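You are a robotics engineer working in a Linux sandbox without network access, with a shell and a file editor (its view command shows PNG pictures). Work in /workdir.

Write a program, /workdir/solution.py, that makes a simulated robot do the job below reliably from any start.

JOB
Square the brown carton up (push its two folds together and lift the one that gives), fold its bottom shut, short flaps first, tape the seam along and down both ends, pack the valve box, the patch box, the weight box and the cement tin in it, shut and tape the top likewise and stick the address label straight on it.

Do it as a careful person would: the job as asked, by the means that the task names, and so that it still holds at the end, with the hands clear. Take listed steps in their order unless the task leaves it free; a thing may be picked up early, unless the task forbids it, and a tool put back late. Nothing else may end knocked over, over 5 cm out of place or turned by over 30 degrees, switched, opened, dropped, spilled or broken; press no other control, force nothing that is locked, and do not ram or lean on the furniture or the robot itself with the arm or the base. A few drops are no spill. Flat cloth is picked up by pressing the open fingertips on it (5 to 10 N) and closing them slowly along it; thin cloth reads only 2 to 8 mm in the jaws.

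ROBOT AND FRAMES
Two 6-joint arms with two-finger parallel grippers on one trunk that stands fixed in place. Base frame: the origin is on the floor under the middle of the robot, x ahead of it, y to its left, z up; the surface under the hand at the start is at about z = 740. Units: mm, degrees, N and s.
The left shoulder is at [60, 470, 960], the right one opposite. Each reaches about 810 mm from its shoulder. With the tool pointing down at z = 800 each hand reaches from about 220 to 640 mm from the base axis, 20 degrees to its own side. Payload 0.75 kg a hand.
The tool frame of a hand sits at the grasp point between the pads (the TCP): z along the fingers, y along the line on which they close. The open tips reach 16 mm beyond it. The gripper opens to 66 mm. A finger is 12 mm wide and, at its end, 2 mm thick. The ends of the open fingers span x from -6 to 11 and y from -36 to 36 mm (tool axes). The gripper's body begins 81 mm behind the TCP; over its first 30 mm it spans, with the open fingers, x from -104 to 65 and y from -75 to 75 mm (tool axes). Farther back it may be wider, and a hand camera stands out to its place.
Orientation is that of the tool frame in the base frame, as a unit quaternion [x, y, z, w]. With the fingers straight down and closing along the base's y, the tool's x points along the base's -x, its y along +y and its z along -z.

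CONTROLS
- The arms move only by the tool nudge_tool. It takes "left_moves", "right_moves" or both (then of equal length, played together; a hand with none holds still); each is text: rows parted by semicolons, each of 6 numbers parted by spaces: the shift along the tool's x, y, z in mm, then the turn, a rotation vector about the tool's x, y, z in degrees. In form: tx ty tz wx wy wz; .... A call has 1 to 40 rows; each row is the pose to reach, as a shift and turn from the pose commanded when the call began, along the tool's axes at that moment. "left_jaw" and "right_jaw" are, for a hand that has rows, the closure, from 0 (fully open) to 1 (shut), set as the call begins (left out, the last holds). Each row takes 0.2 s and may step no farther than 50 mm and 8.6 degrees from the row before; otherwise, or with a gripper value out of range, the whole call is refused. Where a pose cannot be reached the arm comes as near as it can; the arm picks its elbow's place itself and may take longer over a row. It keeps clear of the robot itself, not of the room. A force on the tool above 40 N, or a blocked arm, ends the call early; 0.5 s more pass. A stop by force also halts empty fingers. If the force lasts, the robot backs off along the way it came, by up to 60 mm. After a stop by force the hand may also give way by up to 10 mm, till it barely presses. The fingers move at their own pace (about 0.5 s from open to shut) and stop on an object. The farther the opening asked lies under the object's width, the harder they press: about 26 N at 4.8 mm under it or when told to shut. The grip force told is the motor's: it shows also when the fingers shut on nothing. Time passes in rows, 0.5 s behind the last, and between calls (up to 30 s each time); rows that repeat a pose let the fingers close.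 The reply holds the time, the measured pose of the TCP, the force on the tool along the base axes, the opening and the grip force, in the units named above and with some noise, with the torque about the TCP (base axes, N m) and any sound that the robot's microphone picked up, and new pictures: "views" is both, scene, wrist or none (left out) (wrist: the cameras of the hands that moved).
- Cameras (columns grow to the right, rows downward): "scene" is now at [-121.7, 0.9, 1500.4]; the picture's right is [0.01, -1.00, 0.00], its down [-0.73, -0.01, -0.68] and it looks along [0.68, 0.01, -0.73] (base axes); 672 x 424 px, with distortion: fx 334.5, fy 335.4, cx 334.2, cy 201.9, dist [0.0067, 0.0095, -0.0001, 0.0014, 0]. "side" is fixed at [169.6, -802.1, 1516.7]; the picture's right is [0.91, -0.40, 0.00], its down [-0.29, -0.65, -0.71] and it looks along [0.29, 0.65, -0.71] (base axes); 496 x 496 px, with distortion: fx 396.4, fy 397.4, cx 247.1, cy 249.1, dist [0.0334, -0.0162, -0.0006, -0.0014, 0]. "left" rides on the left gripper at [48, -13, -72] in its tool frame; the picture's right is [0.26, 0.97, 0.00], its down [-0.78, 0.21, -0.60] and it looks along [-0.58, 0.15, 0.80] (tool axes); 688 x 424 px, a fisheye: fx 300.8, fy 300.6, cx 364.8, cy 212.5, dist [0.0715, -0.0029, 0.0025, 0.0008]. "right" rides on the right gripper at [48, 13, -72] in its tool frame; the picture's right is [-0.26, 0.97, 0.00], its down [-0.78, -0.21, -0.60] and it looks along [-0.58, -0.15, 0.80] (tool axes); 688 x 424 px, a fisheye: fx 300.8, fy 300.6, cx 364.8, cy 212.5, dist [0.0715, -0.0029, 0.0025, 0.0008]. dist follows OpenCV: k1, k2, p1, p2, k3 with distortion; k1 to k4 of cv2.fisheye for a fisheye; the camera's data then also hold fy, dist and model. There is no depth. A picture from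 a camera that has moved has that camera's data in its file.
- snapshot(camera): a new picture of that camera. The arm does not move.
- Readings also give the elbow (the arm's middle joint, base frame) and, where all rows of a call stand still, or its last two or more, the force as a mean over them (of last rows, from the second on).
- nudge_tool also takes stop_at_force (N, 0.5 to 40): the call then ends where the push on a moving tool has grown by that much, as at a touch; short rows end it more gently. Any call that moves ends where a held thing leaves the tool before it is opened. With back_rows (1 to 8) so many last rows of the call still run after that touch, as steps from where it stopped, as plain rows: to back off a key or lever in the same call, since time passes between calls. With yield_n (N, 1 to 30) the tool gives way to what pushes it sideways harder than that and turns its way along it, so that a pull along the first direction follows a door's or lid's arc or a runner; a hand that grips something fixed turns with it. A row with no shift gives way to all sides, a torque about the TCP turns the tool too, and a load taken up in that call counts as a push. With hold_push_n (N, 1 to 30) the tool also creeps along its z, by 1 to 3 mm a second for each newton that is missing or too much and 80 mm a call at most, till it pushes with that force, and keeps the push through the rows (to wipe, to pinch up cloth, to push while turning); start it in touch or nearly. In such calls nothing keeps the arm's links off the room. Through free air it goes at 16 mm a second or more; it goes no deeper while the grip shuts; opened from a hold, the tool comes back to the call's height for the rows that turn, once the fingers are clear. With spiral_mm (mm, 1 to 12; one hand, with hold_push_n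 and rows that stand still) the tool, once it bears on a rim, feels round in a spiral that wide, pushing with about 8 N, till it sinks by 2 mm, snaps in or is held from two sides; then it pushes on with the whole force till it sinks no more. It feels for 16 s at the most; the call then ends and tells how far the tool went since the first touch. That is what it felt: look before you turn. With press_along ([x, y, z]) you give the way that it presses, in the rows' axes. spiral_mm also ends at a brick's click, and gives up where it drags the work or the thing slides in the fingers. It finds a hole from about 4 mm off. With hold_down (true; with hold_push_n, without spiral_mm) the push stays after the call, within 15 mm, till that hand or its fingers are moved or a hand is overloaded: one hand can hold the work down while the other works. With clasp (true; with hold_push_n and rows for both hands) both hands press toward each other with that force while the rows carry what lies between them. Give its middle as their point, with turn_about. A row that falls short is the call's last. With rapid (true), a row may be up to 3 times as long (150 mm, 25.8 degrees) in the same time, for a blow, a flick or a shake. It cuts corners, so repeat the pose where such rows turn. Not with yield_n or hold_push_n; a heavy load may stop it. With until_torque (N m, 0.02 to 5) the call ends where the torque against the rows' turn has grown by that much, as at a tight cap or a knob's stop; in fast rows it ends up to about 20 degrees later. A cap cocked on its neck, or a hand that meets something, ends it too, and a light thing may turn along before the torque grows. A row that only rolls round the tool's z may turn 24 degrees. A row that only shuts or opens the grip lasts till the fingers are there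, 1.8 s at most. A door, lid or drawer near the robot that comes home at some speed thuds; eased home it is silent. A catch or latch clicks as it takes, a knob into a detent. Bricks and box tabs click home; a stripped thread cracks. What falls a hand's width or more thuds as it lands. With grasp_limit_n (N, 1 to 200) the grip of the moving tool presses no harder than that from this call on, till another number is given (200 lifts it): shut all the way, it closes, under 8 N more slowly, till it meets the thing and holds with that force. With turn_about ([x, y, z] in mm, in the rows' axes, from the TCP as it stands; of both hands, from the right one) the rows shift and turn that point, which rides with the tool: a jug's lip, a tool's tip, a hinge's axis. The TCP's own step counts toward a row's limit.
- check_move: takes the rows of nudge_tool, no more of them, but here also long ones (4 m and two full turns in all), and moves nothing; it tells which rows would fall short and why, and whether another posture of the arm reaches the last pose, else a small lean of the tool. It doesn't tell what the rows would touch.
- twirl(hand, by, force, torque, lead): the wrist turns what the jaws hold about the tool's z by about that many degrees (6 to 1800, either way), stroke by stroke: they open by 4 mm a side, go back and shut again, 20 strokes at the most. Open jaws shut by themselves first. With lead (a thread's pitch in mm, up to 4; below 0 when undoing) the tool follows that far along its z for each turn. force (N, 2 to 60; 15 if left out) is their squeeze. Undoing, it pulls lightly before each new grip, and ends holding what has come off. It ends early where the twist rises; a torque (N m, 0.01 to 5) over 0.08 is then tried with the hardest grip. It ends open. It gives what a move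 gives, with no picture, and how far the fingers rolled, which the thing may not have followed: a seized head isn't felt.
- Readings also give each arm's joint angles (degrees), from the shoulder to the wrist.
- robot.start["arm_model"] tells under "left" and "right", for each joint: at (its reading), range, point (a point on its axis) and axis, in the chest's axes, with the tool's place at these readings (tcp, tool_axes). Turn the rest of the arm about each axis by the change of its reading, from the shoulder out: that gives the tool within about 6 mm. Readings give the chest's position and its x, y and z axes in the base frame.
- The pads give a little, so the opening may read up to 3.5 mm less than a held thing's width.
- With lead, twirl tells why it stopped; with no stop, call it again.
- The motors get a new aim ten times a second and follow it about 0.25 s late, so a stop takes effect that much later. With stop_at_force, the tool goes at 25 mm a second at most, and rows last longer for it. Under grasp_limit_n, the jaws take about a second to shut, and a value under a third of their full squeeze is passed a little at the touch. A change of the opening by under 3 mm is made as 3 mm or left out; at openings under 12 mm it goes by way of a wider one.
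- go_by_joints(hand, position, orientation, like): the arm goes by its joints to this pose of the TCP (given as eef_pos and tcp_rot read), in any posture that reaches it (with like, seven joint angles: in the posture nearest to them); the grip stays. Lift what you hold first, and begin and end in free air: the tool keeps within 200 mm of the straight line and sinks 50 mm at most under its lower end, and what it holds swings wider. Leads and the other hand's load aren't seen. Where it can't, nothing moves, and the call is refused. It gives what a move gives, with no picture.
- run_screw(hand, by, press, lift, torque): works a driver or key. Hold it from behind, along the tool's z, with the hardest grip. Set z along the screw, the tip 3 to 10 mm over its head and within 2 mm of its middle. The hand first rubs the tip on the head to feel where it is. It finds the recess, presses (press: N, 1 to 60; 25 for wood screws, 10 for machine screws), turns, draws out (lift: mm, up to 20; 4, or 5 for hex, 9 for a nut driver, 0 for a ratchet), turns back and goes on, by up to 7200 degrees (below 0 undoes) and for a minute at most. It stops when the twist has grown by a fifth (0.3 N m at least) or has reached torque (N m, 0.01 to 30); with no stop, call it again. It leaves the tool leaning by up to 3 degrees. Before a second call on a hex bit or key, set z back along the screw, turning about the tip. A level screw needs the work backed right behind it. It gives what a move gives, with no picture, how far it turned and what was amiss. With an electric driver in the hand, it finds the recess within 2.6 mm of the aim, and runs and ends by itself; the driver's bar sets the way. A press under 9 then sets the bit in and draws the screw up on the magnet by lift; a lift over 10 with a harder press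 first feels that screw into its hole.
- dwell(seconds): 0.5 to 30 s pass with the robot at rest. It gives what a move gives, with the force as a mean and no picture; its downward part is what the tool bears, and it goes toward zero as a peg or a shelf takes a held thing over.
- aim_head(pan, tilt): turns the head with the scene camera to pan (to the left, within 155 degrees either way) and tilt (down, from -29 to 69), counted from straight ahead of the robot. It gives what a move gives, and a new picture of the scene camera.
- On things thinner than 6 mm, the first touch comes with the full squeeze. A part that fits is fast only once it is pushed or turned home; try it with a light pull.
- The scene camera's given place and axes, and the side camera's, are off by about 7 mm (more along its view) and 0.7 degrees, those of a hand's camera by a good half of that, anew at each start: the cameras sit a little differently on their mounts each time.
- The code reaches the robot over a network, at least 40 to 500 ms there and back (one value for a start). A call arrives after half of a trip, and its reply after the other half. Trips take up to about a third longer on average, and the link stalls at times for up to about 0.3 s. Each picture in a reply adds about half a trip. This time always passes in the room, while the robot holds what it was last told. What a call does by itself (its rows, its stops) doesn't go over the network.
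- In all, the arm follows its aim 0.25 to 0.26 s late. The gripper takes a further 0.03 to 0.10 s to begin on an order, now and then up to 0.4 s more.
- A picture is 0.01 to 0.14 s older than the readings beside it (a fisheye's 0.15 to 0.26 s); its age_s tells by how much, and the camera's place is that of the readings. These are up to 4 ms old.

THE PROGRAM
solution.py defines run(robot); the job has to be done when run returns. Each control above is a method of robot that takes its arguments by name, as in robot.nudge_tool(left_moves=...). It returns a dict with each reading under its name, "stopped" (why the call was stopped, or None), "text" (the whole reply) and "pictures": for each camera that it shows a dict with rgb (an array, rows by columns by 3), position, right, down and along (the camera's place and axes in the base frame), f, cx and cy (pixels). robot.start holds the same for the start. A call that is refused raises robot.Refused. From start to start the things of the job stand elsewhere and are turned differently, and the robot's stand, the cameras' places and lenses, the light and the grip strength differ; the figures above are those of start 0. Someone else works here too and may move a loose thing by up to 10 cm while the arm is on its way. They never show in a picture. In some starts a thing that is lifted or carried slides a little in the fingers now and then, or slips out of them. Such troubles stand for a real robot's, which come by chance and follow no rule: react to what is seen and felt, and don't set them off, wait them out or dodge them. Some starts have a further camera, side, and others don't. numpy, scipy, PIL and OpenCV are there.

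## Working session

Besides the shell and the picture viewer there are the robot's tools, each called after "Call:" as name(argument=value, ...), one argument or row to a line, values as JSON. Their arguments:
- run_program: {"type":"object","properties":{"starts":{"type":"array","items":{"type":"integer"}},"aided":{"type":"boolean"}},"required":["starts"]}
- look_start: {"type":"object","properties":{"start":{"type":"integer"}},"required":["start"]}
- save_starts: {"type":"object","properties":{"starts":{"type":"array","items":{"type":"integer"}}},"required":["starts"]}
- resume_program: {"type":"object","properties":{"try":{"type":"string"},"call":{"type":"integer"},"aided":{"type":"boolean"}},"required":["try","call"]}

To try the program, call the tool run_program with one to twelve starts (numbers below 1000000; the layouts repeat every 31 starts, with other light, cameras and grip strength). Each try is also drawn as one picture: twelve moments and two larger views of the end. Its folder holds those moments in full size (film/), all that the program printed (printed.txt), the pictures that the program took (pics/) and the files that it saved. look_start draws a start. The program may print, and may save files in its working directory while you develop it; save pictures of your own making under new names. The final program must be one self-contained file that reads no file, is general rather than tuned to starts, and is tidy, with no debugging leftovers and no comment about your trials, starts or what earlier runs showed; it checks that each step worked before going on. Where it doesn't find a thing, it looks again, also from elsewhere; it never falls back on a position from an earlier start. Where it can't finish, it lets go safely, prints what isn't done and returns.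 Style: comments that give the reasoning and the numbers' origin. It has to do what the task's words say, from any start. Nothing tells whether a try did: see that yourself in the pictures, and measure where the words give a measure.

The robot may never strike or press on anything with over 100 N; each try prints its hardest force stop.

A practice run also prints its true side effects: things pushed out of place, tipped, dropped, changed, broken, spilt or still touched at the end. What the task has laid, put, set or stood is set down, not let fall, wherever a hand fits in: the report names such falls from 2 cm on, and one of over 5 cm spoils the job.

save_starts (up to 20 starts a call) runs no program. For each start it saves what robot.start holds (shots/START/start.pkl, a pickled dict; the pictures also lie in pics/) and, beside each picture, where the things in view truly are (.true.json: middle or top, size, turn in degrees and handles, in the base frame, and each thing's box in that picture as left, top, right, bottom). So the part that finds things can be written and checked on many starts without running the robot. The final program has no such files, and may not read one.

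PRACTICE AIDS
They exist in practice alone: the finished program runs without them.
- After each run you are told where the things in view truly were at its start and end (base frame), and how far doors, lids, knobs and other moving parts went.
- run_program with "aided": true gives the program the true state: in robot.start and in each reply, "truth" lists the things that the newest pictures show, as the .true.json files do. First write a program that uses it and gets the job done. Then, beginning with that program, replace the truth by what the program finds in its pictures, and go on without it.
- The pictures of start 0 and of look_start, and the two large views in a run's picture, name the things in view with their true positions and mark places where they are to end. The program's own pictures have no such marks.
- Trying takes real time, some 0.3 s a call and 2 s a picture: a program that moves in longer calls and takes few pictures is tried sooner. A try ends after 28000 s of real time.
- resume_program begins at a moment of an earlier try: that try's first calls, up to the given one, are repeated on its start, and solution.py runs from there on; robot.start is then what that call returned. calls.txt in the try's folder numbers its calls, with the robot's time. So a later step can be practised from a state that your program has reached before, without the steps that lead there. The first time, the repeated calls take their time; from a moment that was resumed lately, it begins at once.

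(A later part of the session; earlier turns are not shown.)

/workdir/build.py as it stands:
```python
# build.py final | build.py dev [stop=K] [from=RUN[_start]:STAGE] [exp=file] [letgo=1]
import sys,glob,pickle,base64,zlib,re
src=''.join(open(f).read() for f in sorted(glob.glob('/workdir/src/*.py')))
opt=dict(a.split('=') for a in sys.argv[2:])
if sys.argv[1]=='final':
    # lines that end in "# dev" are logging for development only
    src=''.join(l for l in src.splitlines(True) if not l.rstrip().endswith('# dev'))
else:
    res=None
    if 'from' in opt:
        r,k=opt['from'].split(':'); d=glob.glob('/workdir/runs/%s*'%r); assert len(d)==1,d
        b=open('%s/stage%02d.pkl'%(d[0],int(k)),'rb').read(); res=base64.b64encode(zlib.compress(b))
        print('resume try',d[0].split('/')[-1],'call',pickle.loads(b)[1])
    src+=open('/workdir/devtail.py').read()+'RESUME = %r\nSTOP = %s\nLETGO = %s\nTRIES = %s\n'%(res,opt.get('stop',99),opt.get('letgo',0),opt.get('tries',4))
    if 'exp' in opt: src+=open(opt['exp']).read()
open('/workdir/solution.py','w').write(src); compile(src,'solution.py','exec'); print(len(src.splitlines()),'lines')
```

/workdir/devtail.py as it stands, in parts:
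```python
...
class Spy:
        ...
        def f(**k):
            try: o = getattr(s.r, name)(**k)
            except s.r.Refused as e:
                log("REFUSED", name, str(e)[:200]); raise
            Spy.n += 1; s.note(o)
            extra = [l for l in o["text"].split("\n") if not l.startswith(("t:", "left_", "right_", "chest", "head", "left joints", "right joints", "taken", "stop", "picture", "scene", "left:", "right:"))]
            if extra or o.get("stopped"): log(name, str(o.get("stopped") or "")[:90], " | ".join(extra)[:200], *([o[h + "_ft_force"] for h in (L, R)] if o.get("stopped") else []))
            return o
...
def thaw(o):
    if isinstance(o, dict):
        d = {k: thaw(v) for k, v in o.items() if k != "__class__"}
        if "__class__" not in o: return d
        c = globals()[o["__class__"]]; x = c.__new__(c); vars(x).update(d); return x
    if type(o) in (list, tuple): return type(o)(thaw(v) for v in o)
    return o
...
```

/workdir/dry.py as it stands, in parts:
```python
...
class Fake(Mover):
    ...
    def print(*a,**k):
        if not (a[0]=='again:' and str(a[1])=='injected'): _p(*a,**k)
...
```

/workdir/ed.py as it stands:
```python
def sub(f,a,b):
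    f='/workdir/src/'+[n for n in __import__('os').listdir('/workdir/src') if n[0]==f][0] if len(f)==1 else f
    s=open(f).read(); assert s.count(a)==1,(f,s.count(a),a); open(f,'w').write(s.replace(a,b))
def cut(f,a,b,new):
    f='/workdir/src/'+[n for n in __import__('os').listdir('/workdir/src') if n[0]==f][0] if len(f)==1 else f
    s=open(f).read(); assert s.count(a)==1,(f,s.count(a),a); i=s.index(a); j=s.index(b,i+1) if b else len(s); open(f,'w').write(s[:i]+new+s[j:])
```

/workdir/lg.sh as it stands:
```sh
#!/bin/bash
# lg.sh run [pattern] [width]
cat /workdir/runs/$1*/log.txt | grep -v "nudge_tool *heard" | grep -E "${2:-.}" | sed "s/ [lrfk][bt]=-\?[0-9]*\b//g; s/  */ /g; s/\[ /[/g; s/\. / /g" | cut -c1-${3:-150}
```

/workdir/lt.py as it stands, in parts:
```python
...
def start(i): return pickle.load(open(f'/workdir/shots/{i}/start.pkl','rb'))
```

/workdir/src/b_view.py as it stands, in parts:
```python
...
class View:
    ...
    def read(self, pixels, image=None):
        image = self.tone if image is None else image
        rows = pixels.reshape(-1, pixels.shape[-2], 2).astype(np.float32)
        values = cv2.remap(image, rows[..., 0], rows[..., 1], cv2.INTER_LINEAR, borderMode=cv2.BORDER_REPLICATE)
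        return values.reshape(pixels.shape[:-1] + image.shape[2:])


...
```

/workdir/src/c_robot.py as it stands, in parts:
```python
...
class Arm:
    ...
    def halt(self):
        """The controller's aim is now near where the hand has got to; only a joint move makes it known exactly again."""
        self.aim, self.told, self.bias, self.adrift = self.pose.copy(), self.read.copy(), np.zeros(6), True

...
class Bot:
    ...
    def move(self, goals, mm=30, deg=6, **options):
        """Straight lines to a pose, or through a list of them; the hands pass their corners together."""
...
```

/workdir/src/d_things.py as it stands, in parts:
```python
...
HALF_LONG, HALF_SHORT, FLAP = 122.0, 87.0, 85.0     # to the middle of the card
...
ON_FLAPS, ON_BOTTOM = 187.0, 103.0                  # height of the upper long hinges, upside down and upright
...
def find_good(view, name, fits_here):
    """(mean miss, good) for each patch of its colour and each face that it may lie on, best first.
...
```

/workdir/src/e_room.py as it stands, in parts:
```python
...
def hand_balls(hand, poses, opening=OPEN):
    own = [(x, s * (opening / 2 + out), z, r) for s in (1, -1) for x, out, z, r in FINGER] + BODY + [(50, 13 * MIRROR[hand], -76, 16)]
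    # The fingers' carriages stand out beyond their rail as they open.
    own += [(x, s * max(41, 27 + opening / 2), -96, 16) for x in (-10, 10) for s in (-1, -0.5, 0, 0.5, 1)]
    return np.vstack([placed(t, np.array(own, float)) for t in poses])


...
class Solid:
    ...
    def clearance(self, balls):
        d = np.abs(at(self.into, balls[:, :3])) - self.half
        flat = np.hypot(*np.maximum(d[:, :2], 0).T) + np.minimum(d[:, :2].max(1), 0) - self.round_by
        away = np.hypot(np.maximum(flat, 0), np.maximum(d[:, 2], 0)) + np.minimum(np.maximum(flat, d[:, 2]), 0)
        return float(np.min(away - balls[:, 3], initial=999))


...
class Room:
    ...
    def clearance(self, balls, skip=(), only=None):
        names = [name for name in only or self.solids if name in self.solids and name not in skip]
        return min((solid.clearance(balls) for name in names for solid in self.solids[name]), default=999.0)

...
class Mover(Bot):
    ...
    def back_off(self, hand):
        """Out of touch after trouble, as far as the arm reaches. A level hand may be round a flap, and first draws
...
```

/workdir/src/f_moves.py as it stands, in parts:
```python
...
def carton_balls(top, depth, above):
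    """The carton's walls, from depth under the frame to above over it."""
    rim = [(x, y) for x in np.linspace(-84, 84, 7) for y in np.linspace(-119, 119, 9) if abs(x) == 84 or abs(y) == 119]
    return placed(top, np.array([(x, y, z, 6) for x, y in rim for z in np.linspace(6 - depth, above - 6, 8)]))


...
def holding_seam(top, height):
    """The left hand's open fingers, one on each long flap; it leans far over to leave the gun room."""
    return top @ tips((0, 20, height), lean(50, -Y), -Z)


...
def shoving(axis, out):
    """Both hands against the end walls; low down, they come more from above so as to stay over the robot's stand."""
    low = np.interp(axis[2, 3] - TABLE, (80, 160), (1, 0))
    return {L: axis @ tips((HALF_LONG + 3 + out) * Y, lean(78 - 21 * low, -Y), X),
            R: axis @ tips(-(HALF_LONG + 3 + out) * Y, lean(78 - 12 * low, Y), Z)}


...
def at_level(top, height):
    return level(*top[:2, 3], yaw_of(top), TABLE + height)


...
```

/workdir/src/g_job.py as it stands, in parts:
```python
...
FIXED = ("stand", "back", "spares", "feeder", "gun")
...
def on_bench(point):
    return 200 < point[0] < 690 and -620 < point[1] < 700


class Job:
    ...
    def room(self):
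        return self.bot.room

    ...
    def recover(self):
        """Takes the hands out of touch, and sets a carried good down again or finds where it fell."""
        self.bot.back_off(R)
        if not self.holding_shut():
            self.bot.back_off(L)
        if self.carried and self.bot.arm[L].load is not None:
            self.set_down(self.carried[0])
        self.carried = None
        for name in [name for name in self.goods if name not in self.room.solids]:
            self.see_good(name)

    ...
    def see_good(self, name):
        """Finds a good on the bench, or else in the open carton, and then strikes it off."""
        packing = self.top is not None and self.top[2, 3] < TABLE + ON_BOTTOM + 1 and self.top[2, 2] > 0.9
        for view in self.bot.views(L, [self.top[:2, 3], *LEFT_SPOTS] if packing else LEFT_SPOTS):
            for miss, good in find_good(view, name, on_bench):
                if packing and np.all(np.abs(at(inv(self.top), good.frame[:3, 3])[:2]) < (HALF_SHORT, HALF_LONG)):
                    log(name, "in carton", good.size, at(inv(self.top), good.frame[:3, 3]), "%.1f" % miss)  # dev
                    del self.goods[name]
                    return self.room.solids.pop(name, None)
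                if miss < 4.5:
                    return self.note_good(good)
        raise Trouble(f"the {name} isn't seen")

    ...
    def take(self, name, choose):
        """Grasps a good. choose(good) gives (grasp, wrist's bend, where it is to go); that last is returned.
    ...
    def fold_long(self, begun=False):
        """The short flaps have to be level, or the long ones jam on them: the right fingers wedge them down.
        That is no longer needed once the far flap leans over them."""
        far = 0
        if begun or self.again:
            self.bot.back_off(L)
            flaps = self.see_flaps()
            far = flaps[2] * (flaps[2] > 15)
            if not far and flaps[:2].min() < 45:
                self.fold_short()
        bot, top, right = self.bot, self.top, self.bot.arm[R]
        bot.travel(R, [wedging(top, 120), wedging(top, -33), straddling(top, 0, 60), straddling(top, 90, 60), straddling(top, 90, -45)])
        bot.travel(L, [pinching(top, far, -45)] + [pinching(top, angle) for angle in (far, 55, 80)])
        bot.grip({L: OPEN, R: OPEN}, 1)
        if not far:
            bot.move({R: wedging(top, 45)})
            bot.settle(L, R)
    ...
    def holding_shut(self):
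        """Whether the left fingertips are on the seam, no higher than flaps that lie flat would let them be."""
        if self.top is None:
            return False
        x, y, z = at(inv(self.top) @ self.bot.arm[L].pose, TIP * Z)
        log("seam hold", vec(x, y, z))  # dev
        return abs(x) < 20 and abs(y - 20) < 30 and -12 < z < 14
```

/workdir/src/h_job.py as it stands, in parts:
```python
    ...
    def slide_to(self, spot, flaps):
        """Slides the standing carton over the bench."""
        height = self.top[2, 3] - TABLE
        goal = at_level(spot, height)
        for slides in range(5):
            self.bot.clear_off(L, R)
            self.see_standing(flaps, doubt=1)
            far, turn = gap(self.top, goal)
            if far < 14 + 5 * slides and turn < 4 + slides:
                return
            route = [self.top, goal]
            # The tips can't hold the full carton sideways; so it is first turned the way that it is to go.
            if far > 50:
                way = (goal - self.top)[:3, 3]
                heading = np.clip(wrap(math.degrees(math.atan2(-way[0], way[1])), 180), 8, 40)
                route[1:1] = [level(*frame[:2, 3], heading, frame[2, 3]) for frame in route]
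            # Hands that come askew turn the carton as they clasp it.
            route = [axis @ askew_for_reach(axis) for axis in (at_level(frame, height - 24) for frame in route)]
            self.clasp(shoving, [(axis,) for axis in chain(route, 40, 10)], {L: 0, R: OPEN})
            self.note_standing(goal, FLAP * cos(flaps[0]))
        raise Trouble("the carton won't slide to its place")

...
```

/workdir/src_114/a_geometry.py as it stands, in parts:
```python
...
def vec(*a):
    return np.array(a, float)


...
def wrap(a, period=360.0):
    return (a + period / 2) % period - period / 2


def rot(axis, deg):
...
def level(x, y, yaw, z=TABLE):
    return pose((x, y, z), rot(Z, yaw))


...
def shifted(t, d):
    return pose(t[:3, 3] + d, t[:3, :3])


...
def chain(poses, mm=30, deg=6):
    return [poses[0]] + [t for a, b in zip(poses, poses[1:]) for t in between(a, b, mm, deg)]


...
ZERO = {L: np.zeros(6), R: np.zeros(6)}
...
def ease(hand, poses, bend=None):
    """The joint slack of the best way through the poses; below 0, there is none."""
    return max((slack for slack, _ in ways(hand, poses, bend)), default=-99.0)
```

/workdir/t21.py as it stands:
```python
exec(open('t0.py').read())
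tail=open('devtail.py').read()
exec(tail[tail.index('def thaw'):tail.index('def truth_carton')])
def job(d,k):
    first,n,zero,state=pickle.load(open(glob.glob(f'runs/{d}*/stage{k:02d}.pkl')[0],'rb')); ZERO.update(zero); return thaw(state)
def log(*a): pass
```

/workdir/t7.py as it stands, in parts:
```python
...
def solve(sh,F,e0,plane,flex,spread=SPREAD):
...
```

```bash
cd /workdir && cat src/f_moves.py
```

```text
# ---------------------------------------------------------------- the hands' poses for each step
# flat is the frame on the bench under the flat carton's left fold; top is that of the opened carton (see tube).

def flat_balls(flat):
    return points_as_balls(dots(flat_model((*flat[:2, 3], yaw_of(flat)))[0][:4], [12, 18, 12, 18])[0] - 4 * Z, 6)


def carton_balls(top, depth, above):
    """The carton's walls, from depth under the frame to above over it."""
    rim = [(x, y) for x in np.linspace(-84, 84, 7) for y in np.linspace(-119, 119, 9) if abs(x) == 84 or abs(y) == 119]
    return placed(top, np.array([(x, y, z, 6) for x, y in rim for z in np.linspace(6 - depth, above - 6, 8)]))


def on_flat(point, height):
    """The right hand's shut fingertips on the flat carton; steep, so that the pads are on the card."""
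    return tips((*point[:2], TABLE + 13 + height), lean(12, Y), Y)


def dragged(flat, point, shift):
    """The flat carton's frames as a fingertip drags it: it swings in behind the finger like a trailer.

    Its friction acts as if spread 135 mm round a point 185 mm from the left fold (from drags at nine points)."""
    frames, count = [flat], math.ceil(norm(shift) / 15)
    for k in range(count):
        lever = point + shift * k / count - at(frames[-1], (0, -185, 0))
        turn = math.degrees(np.cross(lever, shift / count)[2] / (135 ** 2 + lever @ lever))
        frames.append(pose(point + shift * (k + 1) / count, rot(Z, turn)) @ pose(-point - shift * k / count) @ frames[-1])
    return frames


def at_left_fold(flat, out, height, slant=22):
    return flat @ tips((0, out, height), lean(slant, -Y), -Y)


def at_right_fold(flat, out, height):
    return flat @ tips((0, -FLAT_LONG - out, height), lean(25, Y), Y)


def raising(flat, angle):
    """The right fingers carry the raised fold round its wall's lower hinge.

    Only a push toward the other fold opens the carton without tipping it, so the fingers come upright and take the
    fold on their sides. They aim some way into it, as the arm gives 1 mm for each newton."""
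    along = lean(np.interp(angle, (15, 40, 60), (25, 0, -8)), Y)
    fold = vec(0, -241 - 170 * cos(angle) + np.interp(angle, (15, 40, 90), (19, 9, 3)), 5 + 170 * sin(angle))
    return flat @ tips(fold + np.interp(angle, (40, 80), (2, 14)) * along, along, Y)


def shearing(base, angle, out=0, back=False):
    """One hand's tips low on one wall, the other's high on the other: the pair bends the lying carton over.
    base is the frame under the middle of the wall that it lies on."""
    left, right = (150, 85) if back else (90, 155)
    return {L: base @ tips((0, 120 + out - left * cos(angle), 2 + left * sin(angle)), lean(72, -Y), -Y),
            R: base @ tips((0, -120 - out - right * cos(angle), 2 + right * sin(angle)), lean(65 if back else 10, Y), Y)}


def lying_spot(flat):
    """The carton is let slide to the right as it is bent over, so that the left hand needs no more room."""
    return flat @ pose(-170 * Y)


def squaring_paths(flat):
    bent = [shearing(flat @ pose(-120 * Y), 90), shearing(lying_spot(flat), 135), shearing(lying_spot(flat), 85, 30)]
    return {L: [at_left_fold(flat, 10, 70), at_left_fold(flat, 10, 6), at_left_fold(flat, 2, 9, 50)] + [b[L] for b in bent],
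            R: [at_right_fold(flat, 14, 70), at_right_fold(flat, 14, 7)] + [raising(flat, a) for a in (20, 40, 60, 90)] + [b[R] for b in bent]}


def on_long_flap(side, angle, radius, along, off=0.0):
    return vec(side * (HALF_SHORT - radius * sin(angle) + off * cos(angle)), along, radius * cos(angle) + off * sin(angle))


def pushing_short(top, hand, angle, off=3.5):
    """Both open fingertips on the outside of the short flap at that hand's end, 60 mm from its hinge."""
    side = -MIRROR[hand]
    point = (0, side * (HALF_LONG - 60 * sin(angle) + off * cos(angle)), 60 * cos(angle) + off * sin(angle) - SHORT_DROP)
    return top @ tips(point, lean(35, -side * Y), side * Y)


def wedging(top, height):
    """The right hand's open fingers between the short flaps' edges. The lean lifts its mount over the far long flap."""
    return top @ tips((5, 0, height), lean(10, X), X)


def pinching(top, angle, depth=22):
    """The left hand takes the far long flap by its left edge, so that a roll of the wrist folds it."""
    return top @ tips(on_long_flap(1, angle, 66, 120 - depth), -Y, vec(-sin(angle), 0, cos(angle)))


def straddling(top, angle, along, off=-1.0):
    """The right hand's open fingers lie across the seam: one tip folds the near long flap, the other ends on the far one."""
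    return top @ tips(on_long_flap(-1, angle, HALF_SHORT - OPEN / 2, along, off) + OPEN / 2 * X, lean(10, Y), -Y)


def holding_seam(top, height):
    """The left hand's open fingers, one on each long flap; it leans far over to leave the gun room."""
    return top @ tips((0, 20, height), lean(50, -Y), -Z)


def holding_aside(top, height):
    """The left hand's shut fingers on the far long flap, near its hinge and clear of the gun's way."""
    return top @ tips((66, 68, height), lean(60, vec(-1, -1.2, 0)), Z)


def on_handle(slant, twist=0, along=-192, height=-5, roll=0):
    """The right hand on the gun's handle, in the gun's frame. A pinch can't keep the gun from tipping; so the hand
    slants toward the nose, and the handle's tail comes to rest against the palm. Overloaded, it rolls round the fingers."""
    return pose((along, 33, height), rot(Z, twist) @ axes(lean(slant, X), -Y) @ rot(Z, -roll))


def rolling(top, along, height, pitch, bank=0.0, swing=8.0):
    """The gun's frame with its roller over the seam. At pitch 0 its nose points to the carton's -y, at 90 down; the
    bank lifts the hand. At the carton's ends the handle swings a little toward the robot, or the arm would not reach."""
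    return top @ pose((0, along, height), rot(Z, swing * cos(pitch)) @ axes(-X, x=-Y * cos(pitch) - Z * sin(pitch)) @ rot(X, -bank))


def gun_path(gun):
    """Look, approach, grip and lift. The jaws may come a little askew, to keep the wrist's roll off its end."""
    def path(twist):
        tool = gun @ on_handle(12, twist)
        return [shifted(tool, gun[:3, :3] @ (60, 10, 150)), backed(tool, 60), tool, shifted(tool, 170 * Z)]
    return max(map(path, (0, 4, -4, 8, -8, 12, -12)), key=lambda poses: min(8, ease(R, poses, 1)))


def laying_down(gun, hold):
    """The gun hangs nose down, so its nose comes on the bench first, and the hand then sinks round that point.
    The pads turn about a point some mm behind the TCP. However deep the grip, the fingertips stay off the bench."""
    tool, nose = gun_path(gun)[2], vec(8, 0, -27)
    flat = tool @ inv(on_handle(12))
    return [pose(at(flat @ pose(nose, rot(Y, s * (hold[0] - 12))), (hold[2], 33, max(hold[3] + 4 * (1 - s), -9)) - nose), tool[:3, :3])
            for s in np.linspace(1, 0, 7)]


def on_fallen_gun(gun, along, slant, facing):
    """facing: whether the tool's y is the gun's (1) or against it (-1)."""
    return pose(at(gun, (along, 33, 0)) - 5 * Z, axes(lean(slant, gun[:3, 0]), facing * gun[:3, 1]))


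def pulling(gun, home, slant, facing):
    """Slides a fallen gun some way toward its place."""
    tool, way = on_fallen_gun(gun, -184, slant, facing), at(home, GUN_CENTRE) - at(gun, GUN_CENTRE)
    return [backed(tool, 110), tool, shifted(tool, min(100, norm(way)) * unit(way))]


def fetching(gun, home, along, slant, facing, extra_turn):
    """A fallen gun is taken by its handle's tail, so that it swings down to hang. It can then be turned about the
    plumb line and be laid down with the right side up: the hand slants, which leaves the nose ahead, and sinks round it.
    extra_turn: 0, or 360 to turn the other way round."""
    tool, reach = on_fallen_gun(gun, along, slant, facing), 10 - along
    nose = at(home, (10, 33, 0))
    arc = [pose(nose + reach * (Z * sin(a) - home[:3, 0] * cos(a)) - (5 + 17 * sin(a)) * Z, axes(lean(tilt, home[:3, 0]), facing * home[:3, 1]))
           for a, tilt in zip((76, 65, 50, 35, 20, 10, 0), (35, 35, 30, 25, 20, 15, 10))]
    up, over = shifted(tool, (reach + 40) * Z), shifted(arc[0], 60 * Z)
    turn = wrap(yaw_of(home) + 90 - math.degrees(math.atan2(gun[1, 1], gun[0, 1])), 360)
    turn -= math.copysign(extra_turn, turn)
    swing = [pose(blend(up, over, s)[:3, 3], rot(Z, s * turn) @ up[:3, :3]) for s in np.linspace(0, 1, 9)]
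    return [backed(tool, 110), tool] + swing + [over] + arc


def shoving(axis, out):
    """Both hands against the end walls; low down, they come more from above so as to stay over the robot's stand."""
    low = np.interp(axis[2, 3] - TABLE, (80, 160), (1, 0))
    return {L: axis @ tips((HALF_LONG + 3 + out) * Y, lean(78 - 21 * low, -Y), X),
            R: axis @ tips(-(HALF_LONG + 3 + out) * Y, lean(78 - 12 * low, Y), Z)}


def askew_for_reach(axis):
    """The least turn of the axis with which the right hand can come down beside the far end."""
    for turn in range(0, -15, -2):
        tool = shoving(axis @ pose(r=rot(Z, turn)), 18)[R]
        if ease(R, [shifted(tool, 70 * Z), tool]) > 2.5:
            break
    return pose(r=rot(Z, turn))


def truing(axis, twist, askew, out):
    """The left hand's two tips lie across an end wall and twist it; the right hand holds against them."""
    end = (HALF_LONG + 3 + out) * Y
    return {L: axis @ pose(end, rot(Z, twist)) @ tips((0, 0, 0), lean(78, -Y), Z),
            R: axis @ pose(-end) @ askew @ tips((0, 0, 0), lean(78, Y), Z)}


def turning(axis, roll, out):
    """Both hands roll with the carton, as in a lathe; the left's mount swings over the top, clear of bench and stand.
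    Fingertips that slant by more than some 12 degrees are slippery, so both come nearly square.
    The right hand tips over its two as it rolls, so that it comes a little from above both before and after."""
    return {L: axis @ tips((HALF_LONG + 3 + out) * Y, lean(80, -Y), rot(Y, roll - 145) @ X),
            R: axis @ pose(r=rot(Y, roll)) @ tips(-(HALF_LONG + 3 + out) * Y, lean(90 - 8 * cos(roll), Y), Z)}


def at_level(top, height):
    return level(*top[:2, 3], yaw_of(top), TABLE + height)


def turning_steps(top, first=180):
    """The axis lies 75 mm from the carton's bottom, which keeps the turning hand off the bench before and after."""
    steps = [(115 if first == 180 else 88, first)] + [(190, roll) for roll in range(first, -1, -15)] + [(88, 0), (73, 0)]
    return [(at_level(top, height), roll) for height, roll in steps]


def standing_path(lying, standing):
    """The right hand takes the upper long flap's edge and tips the carton up over its far lower edge, then turns it.
    At first it points a little down, to stay over the robot's own stand."""
    yaw, path = math.degrees(math.atan2(-lying[0, 1], lying[1, 1])), []
    for share in np.linspace(0, 1, 21):
        angle, way = 90 * min(1, share / 0.75), max(0, share - 0.4) / 0.6
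        turn = rot(Z, yaw + way * (yaw_of(standing) - yaw)) @ rot(Y, angle - 90)
        place = (1 - way) * at(lying, -51 * Z) + way * standing[:3, 3] + 51 * turn[:, 2]
        top = pose((*place[:2], TABLE + (HALF_SHORT + 2) * cos(angle) + ON_FLAPS * sin(angle)), turn)
        path.append(top @ tips((HALF_SHORT, 0, FLAP - 24), lean(max(0, 10 - angle), -X), Y))
    # The way out leans toward the shoulder, as the arm is nearly stretched.
    return [backed(path[0], 55)] + path + [top @ tips((HALF_SHORT, 0, FLAP + 22), lean(14, X), Y)]


def grasps(good):
    """(slant, tool pose in the good's frame): across its width, the pads' middle over its middle, the mount up."""
    height = max(good.size[2] - 24, 11)
    for yaw in range(0, 360, 30 if good.round else 180):
        way = vec(cos(yaw), sin(yaw), 0)
        for slant in (12, 24, 0, 36):
            yield slant, tips(height * Z + 11 * sin(slant) * way, lean(slant, way), way)


def taking(tool):
    """Look, approach, grip and lift. From straight behind the grasp the good would be at the picture's edge."""
    return [tool @ pose((22, 0, -105)), backed(tool, 45), tool, shifted(tool, 80 * Z)]


# Each good's place on the carton's floor (across, along) and the hand's slant there. They stand side by side, as
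# the short flaps dip into the carton when they are folded. The slants keep the hand's body between the flaps.
SLOTS = {VALVE: (33, -58, 30), PATCH: (-33, 35, 5), WEIGHT: (33, 35, 5), TIN: (-33, -56, 30)}


def packing_path(top, good, grasp):
    """From over the flaps at the left end, till the good's lowest edge is on the floor, which is two cards thick."""
    across, along, slant = SLOTS[good.name]
    turn = top[:3, :3] @ rot(Y, -math.copysign(19, across)) @ axes(lean(slant, -Y), x=Y)
    corners = at(inv(grasp), good.corners) @ turn.T
    tool = pose((*(at(top, (across, along, 0)) - corners.mean(0))[:2], TABLE + 7 - corners[:, 2].min()), turn)
    over = pose(at(top, (0, 25, tool[2, 3] + 210 - top[2, 3])), top[:3, :3] @ axes(lean(max(slant, 20), -Y), x=Y))
    return [over, shifted(tool, 80 * Z), tool]


def good_balls(good):
    a, b, h = good.size
    if good.round:
        return points_as_balls(ring(0, 0, 15, (10, h - 10), 8), 10)
    return points_as_balls(grid(np.linspace(8 - a / 2, a / 2 - 8, 5), np.linspace(8 - b / 2, b / 2 - 8, 3), (8, h - 8)), 9)


def on_label(slant, twist, across=0.0):
    """The left hand on the label's free end, 15 mm in, with that end bent up by slant. In the label's frame."""
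    way = vec(cos(twist), sin(twist), 0)
    return pose((15 - LABEL_HALF[0], across, 0), rot(Y, slant)) @ tips((0, 0, 0), way, np.cross(Z, way))


def peeling(label, slant, twist):
    """Look, approach, pinch and peel."""
    tool = label @ on_label(slant, twist)
    return [shifted(backed(tool, 50), 60 * Z), backed(tool, 30), tool] + [shifted(tool, label[:3, :3] @ d) for d in ((5, 0, 45), (10, 0, 130))]


def label_place(top):
    """As on the picture board: in the middle of one flap, lengthwise."""
    return top @ level(42, 0, -90, 2)


def sticking(top, twist, across=0.0):
    """The label hangs 12 degrees steeper than the fingers. Its far edge is set down first, and the hand sinks round it.
    With less than 30 degrees of slant the lower finger's root would meet the carton before its tip."""
    tool, free = on_label(30, twist, across), 2 * LABEL_HALF[0] - 15
    path = [label_place(top) @ shifted(tool, free * vec(1.04 - cos(angle), 0, sin(angle))) for angle in (42, 34, 24, 14, 4)]
    return [shifted(path[0], 25 * Z)] + path


def dabbing(top, along, height):
    """The right hand's fingertips on the label."""
    return label_place(top) @ tips((along, 0, height), lean(25, -X), -X)
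```

```bash
cd /workdir && sed -n 95,304p src/c_robot.py
```

```text
def softness(hand, q):
    """Per joint: how far it sags, and by how much friction holds it back (degrees, fitted to readings of free moves)."""
    elbow, wrist, tool = links(hand, q)
    shoulder, out = SHOULDER[hand], rot(Z, MIRROR[hand] * q[0])[:, 0]
    masses = (elbow + wrist) / 2 + wrist + 110 * tool[:3, 2]
    on_shoulder = ((shoulder + elbow) / 2 + masses - 3 * shoulder) @ out / 1000
    on_elbow = (masses - 2 * elbow) @ out / 1000
    return vec(0, 1.55 * on_shoulder, 0.7 * on_elbow, 0, 0, 0), vec(0.2, 0.62 + 0.5 * abs(on_shoulder), 0.46, 0.3, 0.3, 0.3)


class Arm:
    """aim is the true pose that is wanted; told is what the controller got, with sag, friction and errors allowed for."""

    def __init__(self, hand):
        self.hand = hand
        self.side, self.bias = np.zeros(6), np.zeros(6)
        self.jaw, self.load, self.load_width, self.adrift = OPEN, None, 0.0, True
        self.q = self.pose = self.read = self.aim = self.told = self.force = self.width = None

    def take(self, reply):
        h = self.hand
        self.read = pose(reply[h + "_eef_pos"], Rotation.from_quat(reply[h + "_tcp_rot"]).as_matrix())
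        self.q = np.delete(np.array(reply[h + "_joint angles"], float), 2) + ZERO[h]
        self.pose = fk(h, self.q)
        self.force, self.width = np.array(reply[h + "_ft_force"], float), reply[h + "_grip_width"]

    def carry(self, balls):
        """Notes that the jaws hold something. balls: its shape in the tool's frame."""
        self.load, self.load_width = balls, self.width

    def lag(self, way):
        """By how many mm the hand trails its aim in that direction; the arm gives 0.4 to 2 mm for each newton."""
        return (self.aim - self.pose)[:3, 3] @ unit(way)

    def halt(self):
        """The controller's aim is now near where the hand has got to; only a joint move makes it known exactly again."""
        self.aim, self.told, self.bias, self.adrift = self.pose.copy(), self.read.copy(), np.zeros(6), True

    def aimed_joints(self):
        q = ik(self.hand, self.aim, self.q)
        return self.q if q is None else q

    def order(self, q, before):
        """The joint readings to ask for, so that the arm gets from before to q."""
        self.side = np.clip(self.side + (q - before) / 0.15, -1, 1)
        self.bias = self.bias * np.exp(-np.abs(q - before).max() / 40)
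        sag, friction = softness(self.hand, q)
        return q - ZERO[self.hand] - sag + self.side * friction + self.bias


class Bot:
    def __init__(self, robot):
        self.robot = robot
        self.arm = {hand: Arm(hand) for hand in (L, R)}
        self.errors = np.zeros(len(SPREAD))
        self.casts = {}
        self.reply, self.heard = None, []
        self.take(robot.start)
        for arm in self.arm.values():
            arm.halt()

    def take(self, reply):
        self.reply = reply
        self.heard += re.findall(r"\w+", " ".join(re.findall(r"heard:(.*)", reply.get("text", ""))))
        for arm in self.arm.values():
            if arm.hand + "_eef_pos" in reply:
                arm.take(reply)
            # After any stop the controller holds both arms where they are.
            if reply.get("stopped"):
                arm.halt()

    def call(self, control, **arguments):
        try:
            self.take(getattr(self.robot, control)(**arguments))
        except self.robot.Refused as refusal:
            raise Trouble(f"{control} was refused: {refusal}") from None
        stopped = str(self.reply.get("stopped") or "")
        for hand, arm in self.arm.items():
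            if arm.load is not None and (arm.width < arm.load_width - 12 or f"{hand} hand): the held thing left" in stopped):
                arm.load = None
                raise Trouble(f"the {hand} hand has lost what it held")
        if stopped:
            raise Trouble(f"a move was {stopped}")
        # A row that falls short shifts the controller's aim. By a few mm, that does no harm till the next joint move.
        for hand, words in re.findall(r"(left|right) hand out of reach(.*)", self.reply.get("text", "")) * (control == "nudge_tool"):
            self.arm[hand].adrift = True
            if max(map(float, re.findall(r"([\d.]+) (?:mm|degrees)", words)), default=99) > 6:
                self.arm[hand].halt()
                raise Trouble(f"the {hand} arm fell short")

    def jump(self, hand, q):
        """Goes by the joints: the only way to bend the wrist the other way."""
        arm = self.arm[hand]
        order = arm.order(q, arm.q)
        told = fk(hand, order)
        self.call("go_by_joints", hand=hand, position=told[:3, 3].tolist(), like=np.insert(order, 2, 0).tolist(),
                  orientation=Rotation.from_matrix(told[:3, :3]).as_quat().tolist())
        arm.aim, arm.told, arm.adrift = fk(hand, q), told, False

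    def send(self, paths, jaws=None, rest=0, **options):
        """Plays the hands' poses together, one a row, and then rests for some rows. jaws: openings in mm."""
        count = max(map(len, paths.values())) + rest
        paths = {hand: (list(path) + [path[-1]] * count)[:count] for hand, path in paths.items()}
        orders = {}
        for hand, path in paths.items():
            arm = self.arm[hand]
            first = arm.aimed_joints()
            joints = follow(hand, path, first)
            if joints is None:
                raise Trouble(f"the {hand} arm can't reach {path[-1][:3, 3].round()}")
            orders[hand] = [arm.told] + [fk(hand, arm.order(q, before)) for before, q in zip([first] + joints, joints)]
        for hand, opening in (jaws or {}).items():
            self.arm[hand].jaw = opening
            options[hand + "_jaw"] = float(np.clip(1 - opening / OPEN, 0, 1))
        rows = []
        for k in range(count):
            parts = max(len(between(order[k], order[k + 1], 49, 8.4)) for order in orders.values())
            rows += [(k, {hand: blend(order[k], order[k + 1], (i + 1) / parts) for hand, order in orders.items()}) for i in range(parts)]
        for begin in range(0, len(rows), 40):
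            batch = rows[begin:begin + 40]
            for hand in paths:
                arm = self.arm[hand]
                steps = [inv(arm.told) @ row[hand] for _, row in batch]
                options[hand + "_moves"] = ";".join(" ".join(f"{v:.3f}" for v in (*t[:3, 3], *logr(t[:3, :3]))) for t in steps)
                arm.told, arm.aim = batch[-1][1][hand], paths[hand][batch[-1][0]]
            self.call("nudge_tool", **options)

    def move(self, goals, mm=30, deg=6, **options):
        """Straight lines to a pose, or through a list of them; the hands pass their corners together."""
        goals = {hand: [self.arm[hand].aim] + (goal if isinstance(goal, list) else [goal]) for hand, goal in goals.items()}
        paths = {hand: [] for hand in goals}
        for k in range(1, max(map(len, goals.values()))):
            legs = {hand: (goal[min(k, len(goal)) - 1], goal[min(k, len(goal) - 1)]) for hand, goal in goals.items()}
            count = max(len(between(a, b, mm, deg)) for a, b in legs.values())
            for hand, (a, b) in legs.items():
                paths[hand] += [blend(a, b, (i + 1) / count) for i in range(count)]
        self.send(paths, **options)

    def shift(self, shifts, **options):
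        self.move({hand: shifted(self.arm[hand].aim, d) for hand, d in shifts.items()}, **options)

    def settle(self, *hands):
        """Makes up for what friction has left. Only for hands in free air: in touch it would press."""
        for hand in hands:
            arm = self.arm[hand]
            if gap(arm.aim, arm.pose)[0] > 8: log("settle", hand, gap(arm.aim, arm.pose)[0])  # dev
            if gap(arm.aim, arm.pose)[0] > 22:
                raise Trouble(f"the {hand} hand has met something")
            miss = arm.aimed_joints() - arm.q
            off = np.abs(miss) > 0.12
            arm.bias = arm.bias + miss * (off & (miss * arm.side > 0))
            arm.side = np.where(off, np.sign(miss), arm.side)
        self.send({hand: [self.arm[hand].aim] for hand in hands}, rest=1)

    def press(self, steps, gives, most=12):
        """Moves hands on step by step till each trails by its give, or reads 30 N: at 40 the controller would stop."""
        def bears(hand):
            arm = self.arm[hand]
            return arm.lag(steps[hand]) > (gives[hand] if norm(arm.force) < 30 else 2)

        for _ in range(most):
            steps = {hand: step for hand, step in steps.items() if not bears(hand)}
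            if not steps:
                return
            self.shift(steps, mm=3)
        raise Trouble("a hand meets nothing where it should")

    def grip(self, jaws, rows=4, **options):
        self.send({hand: [self.arm[hand].aim] * rows for hand in jaws}, jaws, **options)

    def raw_view(self, camera):
        self.call("snapshot", camera=camera)
        return View(self.reply["pictures"][camera])

    def see(self, camera="scene"):
        view = self.raw_view(camera)
        view.pose = true_camera(self.errors, camera, view.pose, self.arm[camera].q - ZERO[camera] if camera in self.arm else None)
        view.tone = view.tone - self.casts[camera]
        return view

    def survey(self):
        for hand, arm in self.arm.items():
            self.jump(hand, arm.q)
        shots = []
        for k in range(len(SURVEY)):
            self.send({hand: joint_line(hand, arm.aimed_joints(), ik(hand, survey_pose(hand, k), arm.q))
                       for hand, arm in self.arm.items()}, rest=2)
            shots += [(hand, self.raw_view(hand), arm.q) for hand, arm in self.arm.items()]
            for pan, tilt in HEAD_SURVEY * (k == 1):
                self.call("aim_head", pan=pan, tilt=tilt)
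                shots.append(("scene", self.raw_view("scene"), None))
        pickle.dump([(n, {k: x for k, x in vars(v).items() if k != "tone"}, q) for n, v, q in shots], open("shots.pkl", "wb"))  # dev
        self.errors, miss = calibrate(shots)
        if miss > 1.0:
            raise Trouble("the cameras' pictures don't agree")
        for hand, arm in self.arm.items():
            zero, aimed = self.errors[FIRST[hand]:][:6], arm.aimed_joints()
            ZERO[hand], arm.q, arm.aim = zero, arm.q + zero, fk(hand, aimed + zero)
            arm.pose = fk(hand, arm.q)
        for name, view, q in shots:
            view.pose = true_camera(self.errors, name, view.pose, q)
        self.casts = {camera: colour_cast([view for name, view, _ in shots if name == camera]) for camera in FIRST}


def joint_line(hand, a, b):
    """The tool's poses while the joints go evenly from a to b, a row apart."""
    fine = [fk(hand, a + (b - a) * k / 12) for k in range(13)]
    count = max(1, math.ceil(12 * max(max(d / 42, r / 7.5) for d, r in map(gap, fine, fine[1:]))), math.ceil(np.abs(b - a).max() / 12))
    return [fk(hand, a + (b - a) * (k + 1) / count) for k in range(count)]
```

```bash
cd /workdir && rm -rf src_119 && cp -r src src_119 && sed -n 120,200p devtail.py; cat dryall.sh; for r in runs/11[2-9]*; do ./lg.sh $(basename $r) "carried K|standing \[|=== done" 60 | awk -v r=$(basename $r) '/=== done/{if(n>1)printf "%s step %s slides %d; ", r, $4, n; n=0} /carried/{n++}'; done; echo
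```

```text
#!/bin/bash
cd /workdir
python3 dry.py $1 $(seq 0 15) > /tmp/d1.txt 2>&1 & python3 dry.py $1 $(seq 16 30) > /tmp/d2.txt 2>&1; wait
cat /tmp/d1.txt /tmp/d2.txt | sed "s/(look: [^)]*) //" > /tmp/d.txt
grep -v calls /tmp/d.txt | sed 's/, [0-9]*)/)/g' | sort | uniq -c | sort -rn | cut -c1-200 | head -${2:-20}
grep calls /tmp/d.txt | sed 's/.*worst//; s/ [0-9]*s$//' | sort | uniq -c | sort -k2 | head -8
112_start11 step 9 slides 2; 112_start11 step 14 slides 2; 112_start7 step 9 slides 2; 112_start9 step 9 slides 2; 113_start12 step 9 slides 2; 113_start14 step 9 slides 2; 113_start14 step 14 slides 4; 113_start15 step 9 slides 2; 113_start3 step 9 slides 2; 113_start6 step 9 slides 2; 114_start41 step 9 slides 2; 114_start47 step 9 slides 2; 114_start49 step 9 slides 2; 114_start51 step 9 slides 2; 114_start51 step 14 slides 2; 118_start50 step 9 slides 2; 118_start52 step 9 slides 2; 118_start52 step 14 slides 2; 118_start54 step 9 slides 2; 118_start56 step 9 slides 2; 118_start57 step 9 slides 2; 118_start58 step 9 slides 2; 119_start51 step 9 slides 2; 119_start57 step 9 slides 2; 119_start58 step 9 slides 2; 119_start59 step 9 slides 2; 119_start60 step 9 slides 2; 119_start61 step 9 slides 2; cat: '/workdir/runs/115_start50*/log.txt': No such file or directory
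cat: '/workdir/runs/116_start52*/log.txt': No such file or directory
```

```bash
cd /workdir && sed -n '/^def run/,$p' devtail.py; for r in 112_start11 113_start14 114_start51 118_start52; do echo $r; ./lg.sh $r "carried K|standing \[|=== done" 130 | awk '/done 13/{f=1} /done 14/{f=0} f'; done
```

```text
def run(robot):
    global JOB
    spy = Spy(robot); first = 0
    if RESUME:
        first, Spy.n, zero, state = pickle.loads(zlib.decompress(base64.b64decode(RESUME)))
        ZERO.update(zero); JOB = thaw(state); JOB.bot.robot = spy; vars(JOB).setdefault("skew", 0); vars(JOB).setdefault("shut", False); first > 14 and setattr(JOB, "taping_spot", at_level(shifted(JOB.taping_spot, max(0, 400 - JOB.taping_spot[0, 3]) * X), ON_BOTTOM)); [vars(a).setdefault("adrift", False) for a in JOB.bot.arm.values()]; JOB.bot.heard = []; JOB.bot.take(robot.start)
    else:
        JOB = Job(spy)
    steps = JOB.steps()
    names = [w for w, _ in steps]
    for k in range(first, len(steps)):
        if k >= STOP: break
        t0 = time.process_time()
        try:
            JOB.attempt(steps[k][1], TRIES)
        except Exception as e:
            log("FAILED", k, names[k], repr(e), [(f.name, f.lineno) for f in traceback.extract_tb(e.__traceback__)][1:])
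            _print("FAILED", k, names[k], repr(e)[:200])
            if isinstance(e, Trouble) and LETGO: JOB.let_go()
            return
        log("=== done", k, names[k], "cpu %.0f" % (time.process_time() - t0), "t", JOB.bot.reply.get("t"))
        pickle.dump((k + 1, Spy.n, dict(ZERO), freeze(JOB)), open("stage%02d.pkl" % (k + 1), "wb"))
    _print("reached step", min(STOP, len(steps)))
    if "experiment" in globals():
        try: experiment(JOB)
        except Exception as e:
            log("FAILED experiment", repr(e), [(f.name, f.lineno) for f in traceback.extract_tb(e.__traceback__)][1:])
        pickle.dump((min(STOP, len(steps)), Spy.n, dict(ZERO), freeze(JOB)), open("stage99.pkl", "wb"))
112_start11
#440 === done 13 pack the cement tin cpu 1 t None
#443 standing [353 -56.3 15.7 0.8 1.8 -1.5 -3.3 4.4] 0.61 no carton in truth
#454 carried K [382.4 -200.8 792.4] yaw 35.9 l_z 0.00 h_z 1.00 th 88
#459 standing [388.2 -200.2 35.6 1.2 -0.3 -0.2 -1.3 0.8] 0.56 K [382 -200.5 792 ] yaw 36.6 l_z 0.00 h_z 1.00 th 90
#468 carried K [383.5 -201.4 792.4] yaw 37.0 l_z -0.00 h_z 1.00 th 88
#473 standing [388.9 -200.6 37.1 1 0 -0.5 -1 1.3] 0.55 K [383.3 -201 792 ] yaw 37.9 l_z 0.00 h_z 1.00 th 90
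113_start14
#433 === done 13 pack the cement tin cpu 1 t None
#436 standing [351.6 -51.8 16.5 1.4 2.1 -1.1 -2.8 3.8] 0.55 no carton in truth
#447 carried K [413.5 -174.5 792.3] yaw 37.0 l_z -0.00 h_z 1.00 th 89
#452 standing [424.8 -167.2 36.8 1.2 0.9 1.5 0.3 -1.8] 0.58 K [413.4 -174.3 792 ] yaw 37.4 l_z 0.00 h_z 1.00 th 90
#461 carried K [416.1 -173.4 792.3] yaw 37.4 l_z -0.00 h_z 1.00 th 89
#466 standing [427.3 -166 37.1 0.8 1.4 0.8 0 0 ] 0.58 K [416.3 -173.4 792 ] yaw 37.7 l_z 0.00 h_z 1.00 th 90
#475 carried K [416.1 -172 792.3] yaw 37.3 l_z -0.00 h_z 1.00 th 89
#480 standing [427.2 -164.8 37.4 0.8 1.3 0.8 -0.5 -1.2] 0.58 K [416.3 -171.8 792 ] yaw 37.7 l_z 0.00 h_z 1.00 th 90
#489 carried K [416.5 -172.5 792.3] yaw 37.0 l_z -0.00 h_z 1.00 th 89
#494 standing [427.4 -165.2 37.3 0.9 1.2 0.8 -0.4 -0.1] 0.57 K [416.4 -172.1 792 ] yaw 37.5 l_z 0.00 h_z 1.00 th 90
114_start51
#456 === done 13 pack the cement tin cpu 1 t None
#459 standing [358.2 -54.8 19.9 0.4 2 -1.5 -0.6 2.9] 0.57 no carton in truth
#470 carried K [421 -174.5 792.3] yaw 37.5 l_z -0.00 h_z 1.00 th 89
#475 standing [419.1 -173 37.3 0.2 1.1 -0 0.4 -0.5] 0.55 K [420.9 -174.4 792 ] yaw 37.8 l_z 0.00 h_z 1.00 th 90
#484 carried K [421.4 -174.5 792.3] yaw 38.3 l_z -0.00 h_z 1.00 th 89
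#489 standing [418.8 -172.7 38.4 0 1.5 -0.6 1 -0.8] 0.56 K [421.4 -174.4 792 ] yaw 38.6 l_z 0.00 h_z 1.00 th 90
118_start52
#428 === done 13 pack the cement tin cpu 1 t None
#431 standing [390.9 -55.4 21.8 1.2 1.8 2.8 1 1 ] 0.53 no carton in truth
#443 carried K [414.7 -169.6 792.3] yaw 36.7 l_z -0.00 h_z 1.00 th 88
#448 standing [419.8 -170.3 36.3 1.2 0.8 1.6 0.2 -3.2] 0.52 K [414.8 -169.7 792 ] yaw 37.4 l_z 0.00 h_z 1.00 th 90
#457 carried K [414.9 -171.1 792.3] yaw 36.2 l_z -0.00 h_z 1.00 th 88
#462 standing [419.2 -171.6 35.7 1.3 0.9 0.8 -0.5 -2.7] 0.51 K [414.9 -170.7 792 ] yaw 36.8 l_z 0.00 h_z 1.00 th 90
```

```bash
cd /workdir && cat > /tmp/e1.py <<'EOF'
from ed import *
sub('f','''def askew_for_reach(axis):''','''def sliding(start, goal):
    """The tips can't hold the full carton sideways: it only goes within some 15 degrees of its seam, which the arms
    can turn from 8 to 40 degrees. A way across that takes two legs; they meet toward the cleared middle of the bench."""
    way, sides = (goal - start)[:3, 3], np.array([rot(Z, heading) @ Y for heading in (-7, 55)])
    shares = np.linalg.solve(sides[:, :2].T, way[:2])
    route = [start]
    for leg in [way] if shares.prod() >= 0 else sorted(shares[:, None] * sides, key=lambda leg: abs(start[1, 3] + leg[1] + 120)):
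        here, heading = route[-1][:3, 3], np.clip(wrap(math.degrees(math.atan2(-leg[0], leg[1])), 180), 8, 40)
        route += [level(*spot[:2], heading, here[2]) for spot in (here, here + leg)]
    return route + [goal]


def askew_for_reach(axis):''')
cut('h','''            route = [self.top, goal]
''','''            # Hands that come askew''','''            route = sliding(self.top, goal) if far > (19 if slides else 50) else [self.top, goal]
''')
sub('g','''        self.bot.back_off(R)
        if not self.holding_shut():
            self.bot.back_off(L)
''','''        holding = self.holding_shut()
        if holding:
            # A stop takes the push off both hands, and the flaps would lift this one.
            self.bot.move({L: holding_seam(self.top, -30)}, mm=8)
        self.bot.back_off(R)
        if not holding:
            self.bot.back_off(L)
''')
sub('g','''            far = flaps[2] * (flaps[2] > 15)
''','''            # The head sees the far flap nearly edge-on. Once both were folded, they have sprung back alike.
            far = min(60, flaps[3] if flaps[3] > 25 else flaps[2] * (flaps[2] > 15))
''')
sub('g','''            for miss, good in find_good(view, name, on_bench):
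''','''            # Farther to the right lies the gun, whose handle would pass for the patch box.
            for miss, good in find_good(view, name, lambda p: on_bench(p) and p[1] > -380):
''')
EOF
python3 /tmp/e1.py && grep -n "route = " -A3 src/h_job.py | tail -8; cat > t53.py <<'EOF'
exec(open('t21.py').read())
J=job('119_start61',17)
for goal in (J.taping_spot,J.packing_spot):
  for height in (ON_BOTTOM,):
    g=at_level(goal,height); print('goal',g[:3,3])
    for dx,dy in ((25,0),(-25,0),(45,10),(-40,-10),(75,45),(70,-20),(30,30),(-30,-30),(60,0)):
        s=shifted(g,vec(dx,dy,0)); r=sliding(s,g)
        route=[a@askew_for_reach(a) for a in (at_level(f,height-24) for f in r)]
        st=chain(route,40,10); out=[]
        for h in (L,R):
            b=[shoving(a,18)[h] for a in st]; p=[shifted(b[0],70*Z)]+b+[shoving(st[-1],-10)[h]]
            out+=[round(ease(h,p)),round(J.room.clearance(hand_balls(h,p),only=FIXED))]
        print((dx,dy),len(r),[tuple(f[:2,3].round()) for f in r[2:-2:2]],out, round(J.room.clearance(np.vstack([carton_balls(at_level(a,height),height,FLAP) for a in st]),only=FIXED)))
EOF
python3 t53.py | sed 's/np.float64//g'
```

```text
229-        self.tape_wall(-1, self.at_far_end, TAPE_HEIGHTS[::-1])
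--
324:            route = sliding(self.top, goal) if far > (19 if slides else 50) else [self.top, goal]
325-            # Hands that come askew turn the carton as they clasp it.
326:            route = [axis @ askew_for_reach(axis) for axis in (at_level(frame, height - 24) for frame in route)]
327-            self.clasp(shoving, [(axis,) for axis in chain(route, 40, 10)], {L: 0, R: OPEN})
328-            self.note_standing(goal, FLAP * cos(flaps[0]))
329-        raise Trouble("the carton won't slide to its place")
goal [ 400. -182.  843.]
(25, 0) 6 [((402.0), (-166.0))] [8, 17, 4, 4] 65
(-25, 0) 6 [((377.0), (-166.0))] [14, -8, 8, 6] 42
(45, 10) 6 [((405.0), (-144.0))] [2, 17, 3, 4] 58
(-40, -10) 6 [((364.0), (-157.0))] [13, -21, 8, 6] 27
(75, 45) 6 [((411.0), (-92.0))] [6, 17, 3, 4] 11
(70, -20) 6 [((403.0), (-155.0))] [-1, 17, 5, 4] 45
(30, 30) 6 [((406.0), (-135.0))] [6, 17, 5, 4] 57
(-30, -30) 6 [((376.0), (-165.0))] [10, -13, 8, -3] 37
(60, 0) 6 [((405.0), (-143.0))] [-1, 17, 5, 4] 47
goal [345. -55. 843.]
(25, 0) 6 [((368.0), (-71.0))] [21, -21, 11, 56] 12
(-25, 0) 6 [((343.0), (-71.0))] [19, -32, 16, 79] -13
(45, 10) 6 [((385.0), (-83.0))] [22, -21, 8, 39] 12
(-40, -10) 6 [((341.0), (-90.0))] [18, -33, 17, 72] -28
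(75, 45) 6 [((409.0), (-100.0))] [21, -21, 3, 15] 12
(70, -20) 6 [((412.0), (-102.0))] [20, -21, 5, 21] 12
(30, 30) 6 [((369.0), (-72.0))] [24, -21, 11, 55] 12
(-30, -30) 6 [((339.0), (-102.0))] [16, -33, 17, 69] -18
(60, 0) 6 [((400.0), (-94.0))] [22, -21, 5, 24] 12
```

```bash
cd /workdir && python3 - <<'EOF'
s=open('devtail.py').read()
a=s.index('        ZERO.update(zero); JOB = thaw(state)'); b=s.index('    else:\n        JOB = Job(spy)')
s=s[:a]+'''        ZERO.update(zero); JOB = thaw(state); JOB.bot.robot = spy; JOB.bot.heard = []; JOB.bot.take(robot.start)
        if LATER:
            Spy.n = LATER; [a.halt() for a in JOB.bot.arm.values()]; JOB.recover()
        if "before" in globals(): before(JOB)
'''+s[b:]
open('devtail.py','w').write(s)
s=open('build.py').read()
s=s.replace("TRIES = %s\\n'%(res,","TRIES = %s\\nLATER = %s\\n'%(res,").replace("opt.get('tries',4))","opt.get('tries',4),opt.get('call',0))")
open('build.py','w').write(s)
EOF
python3 build.py dev from=119_start61:17 stop=19 letgo=1
```

```text
resume try 119_start61 call 556
2771 lines
```

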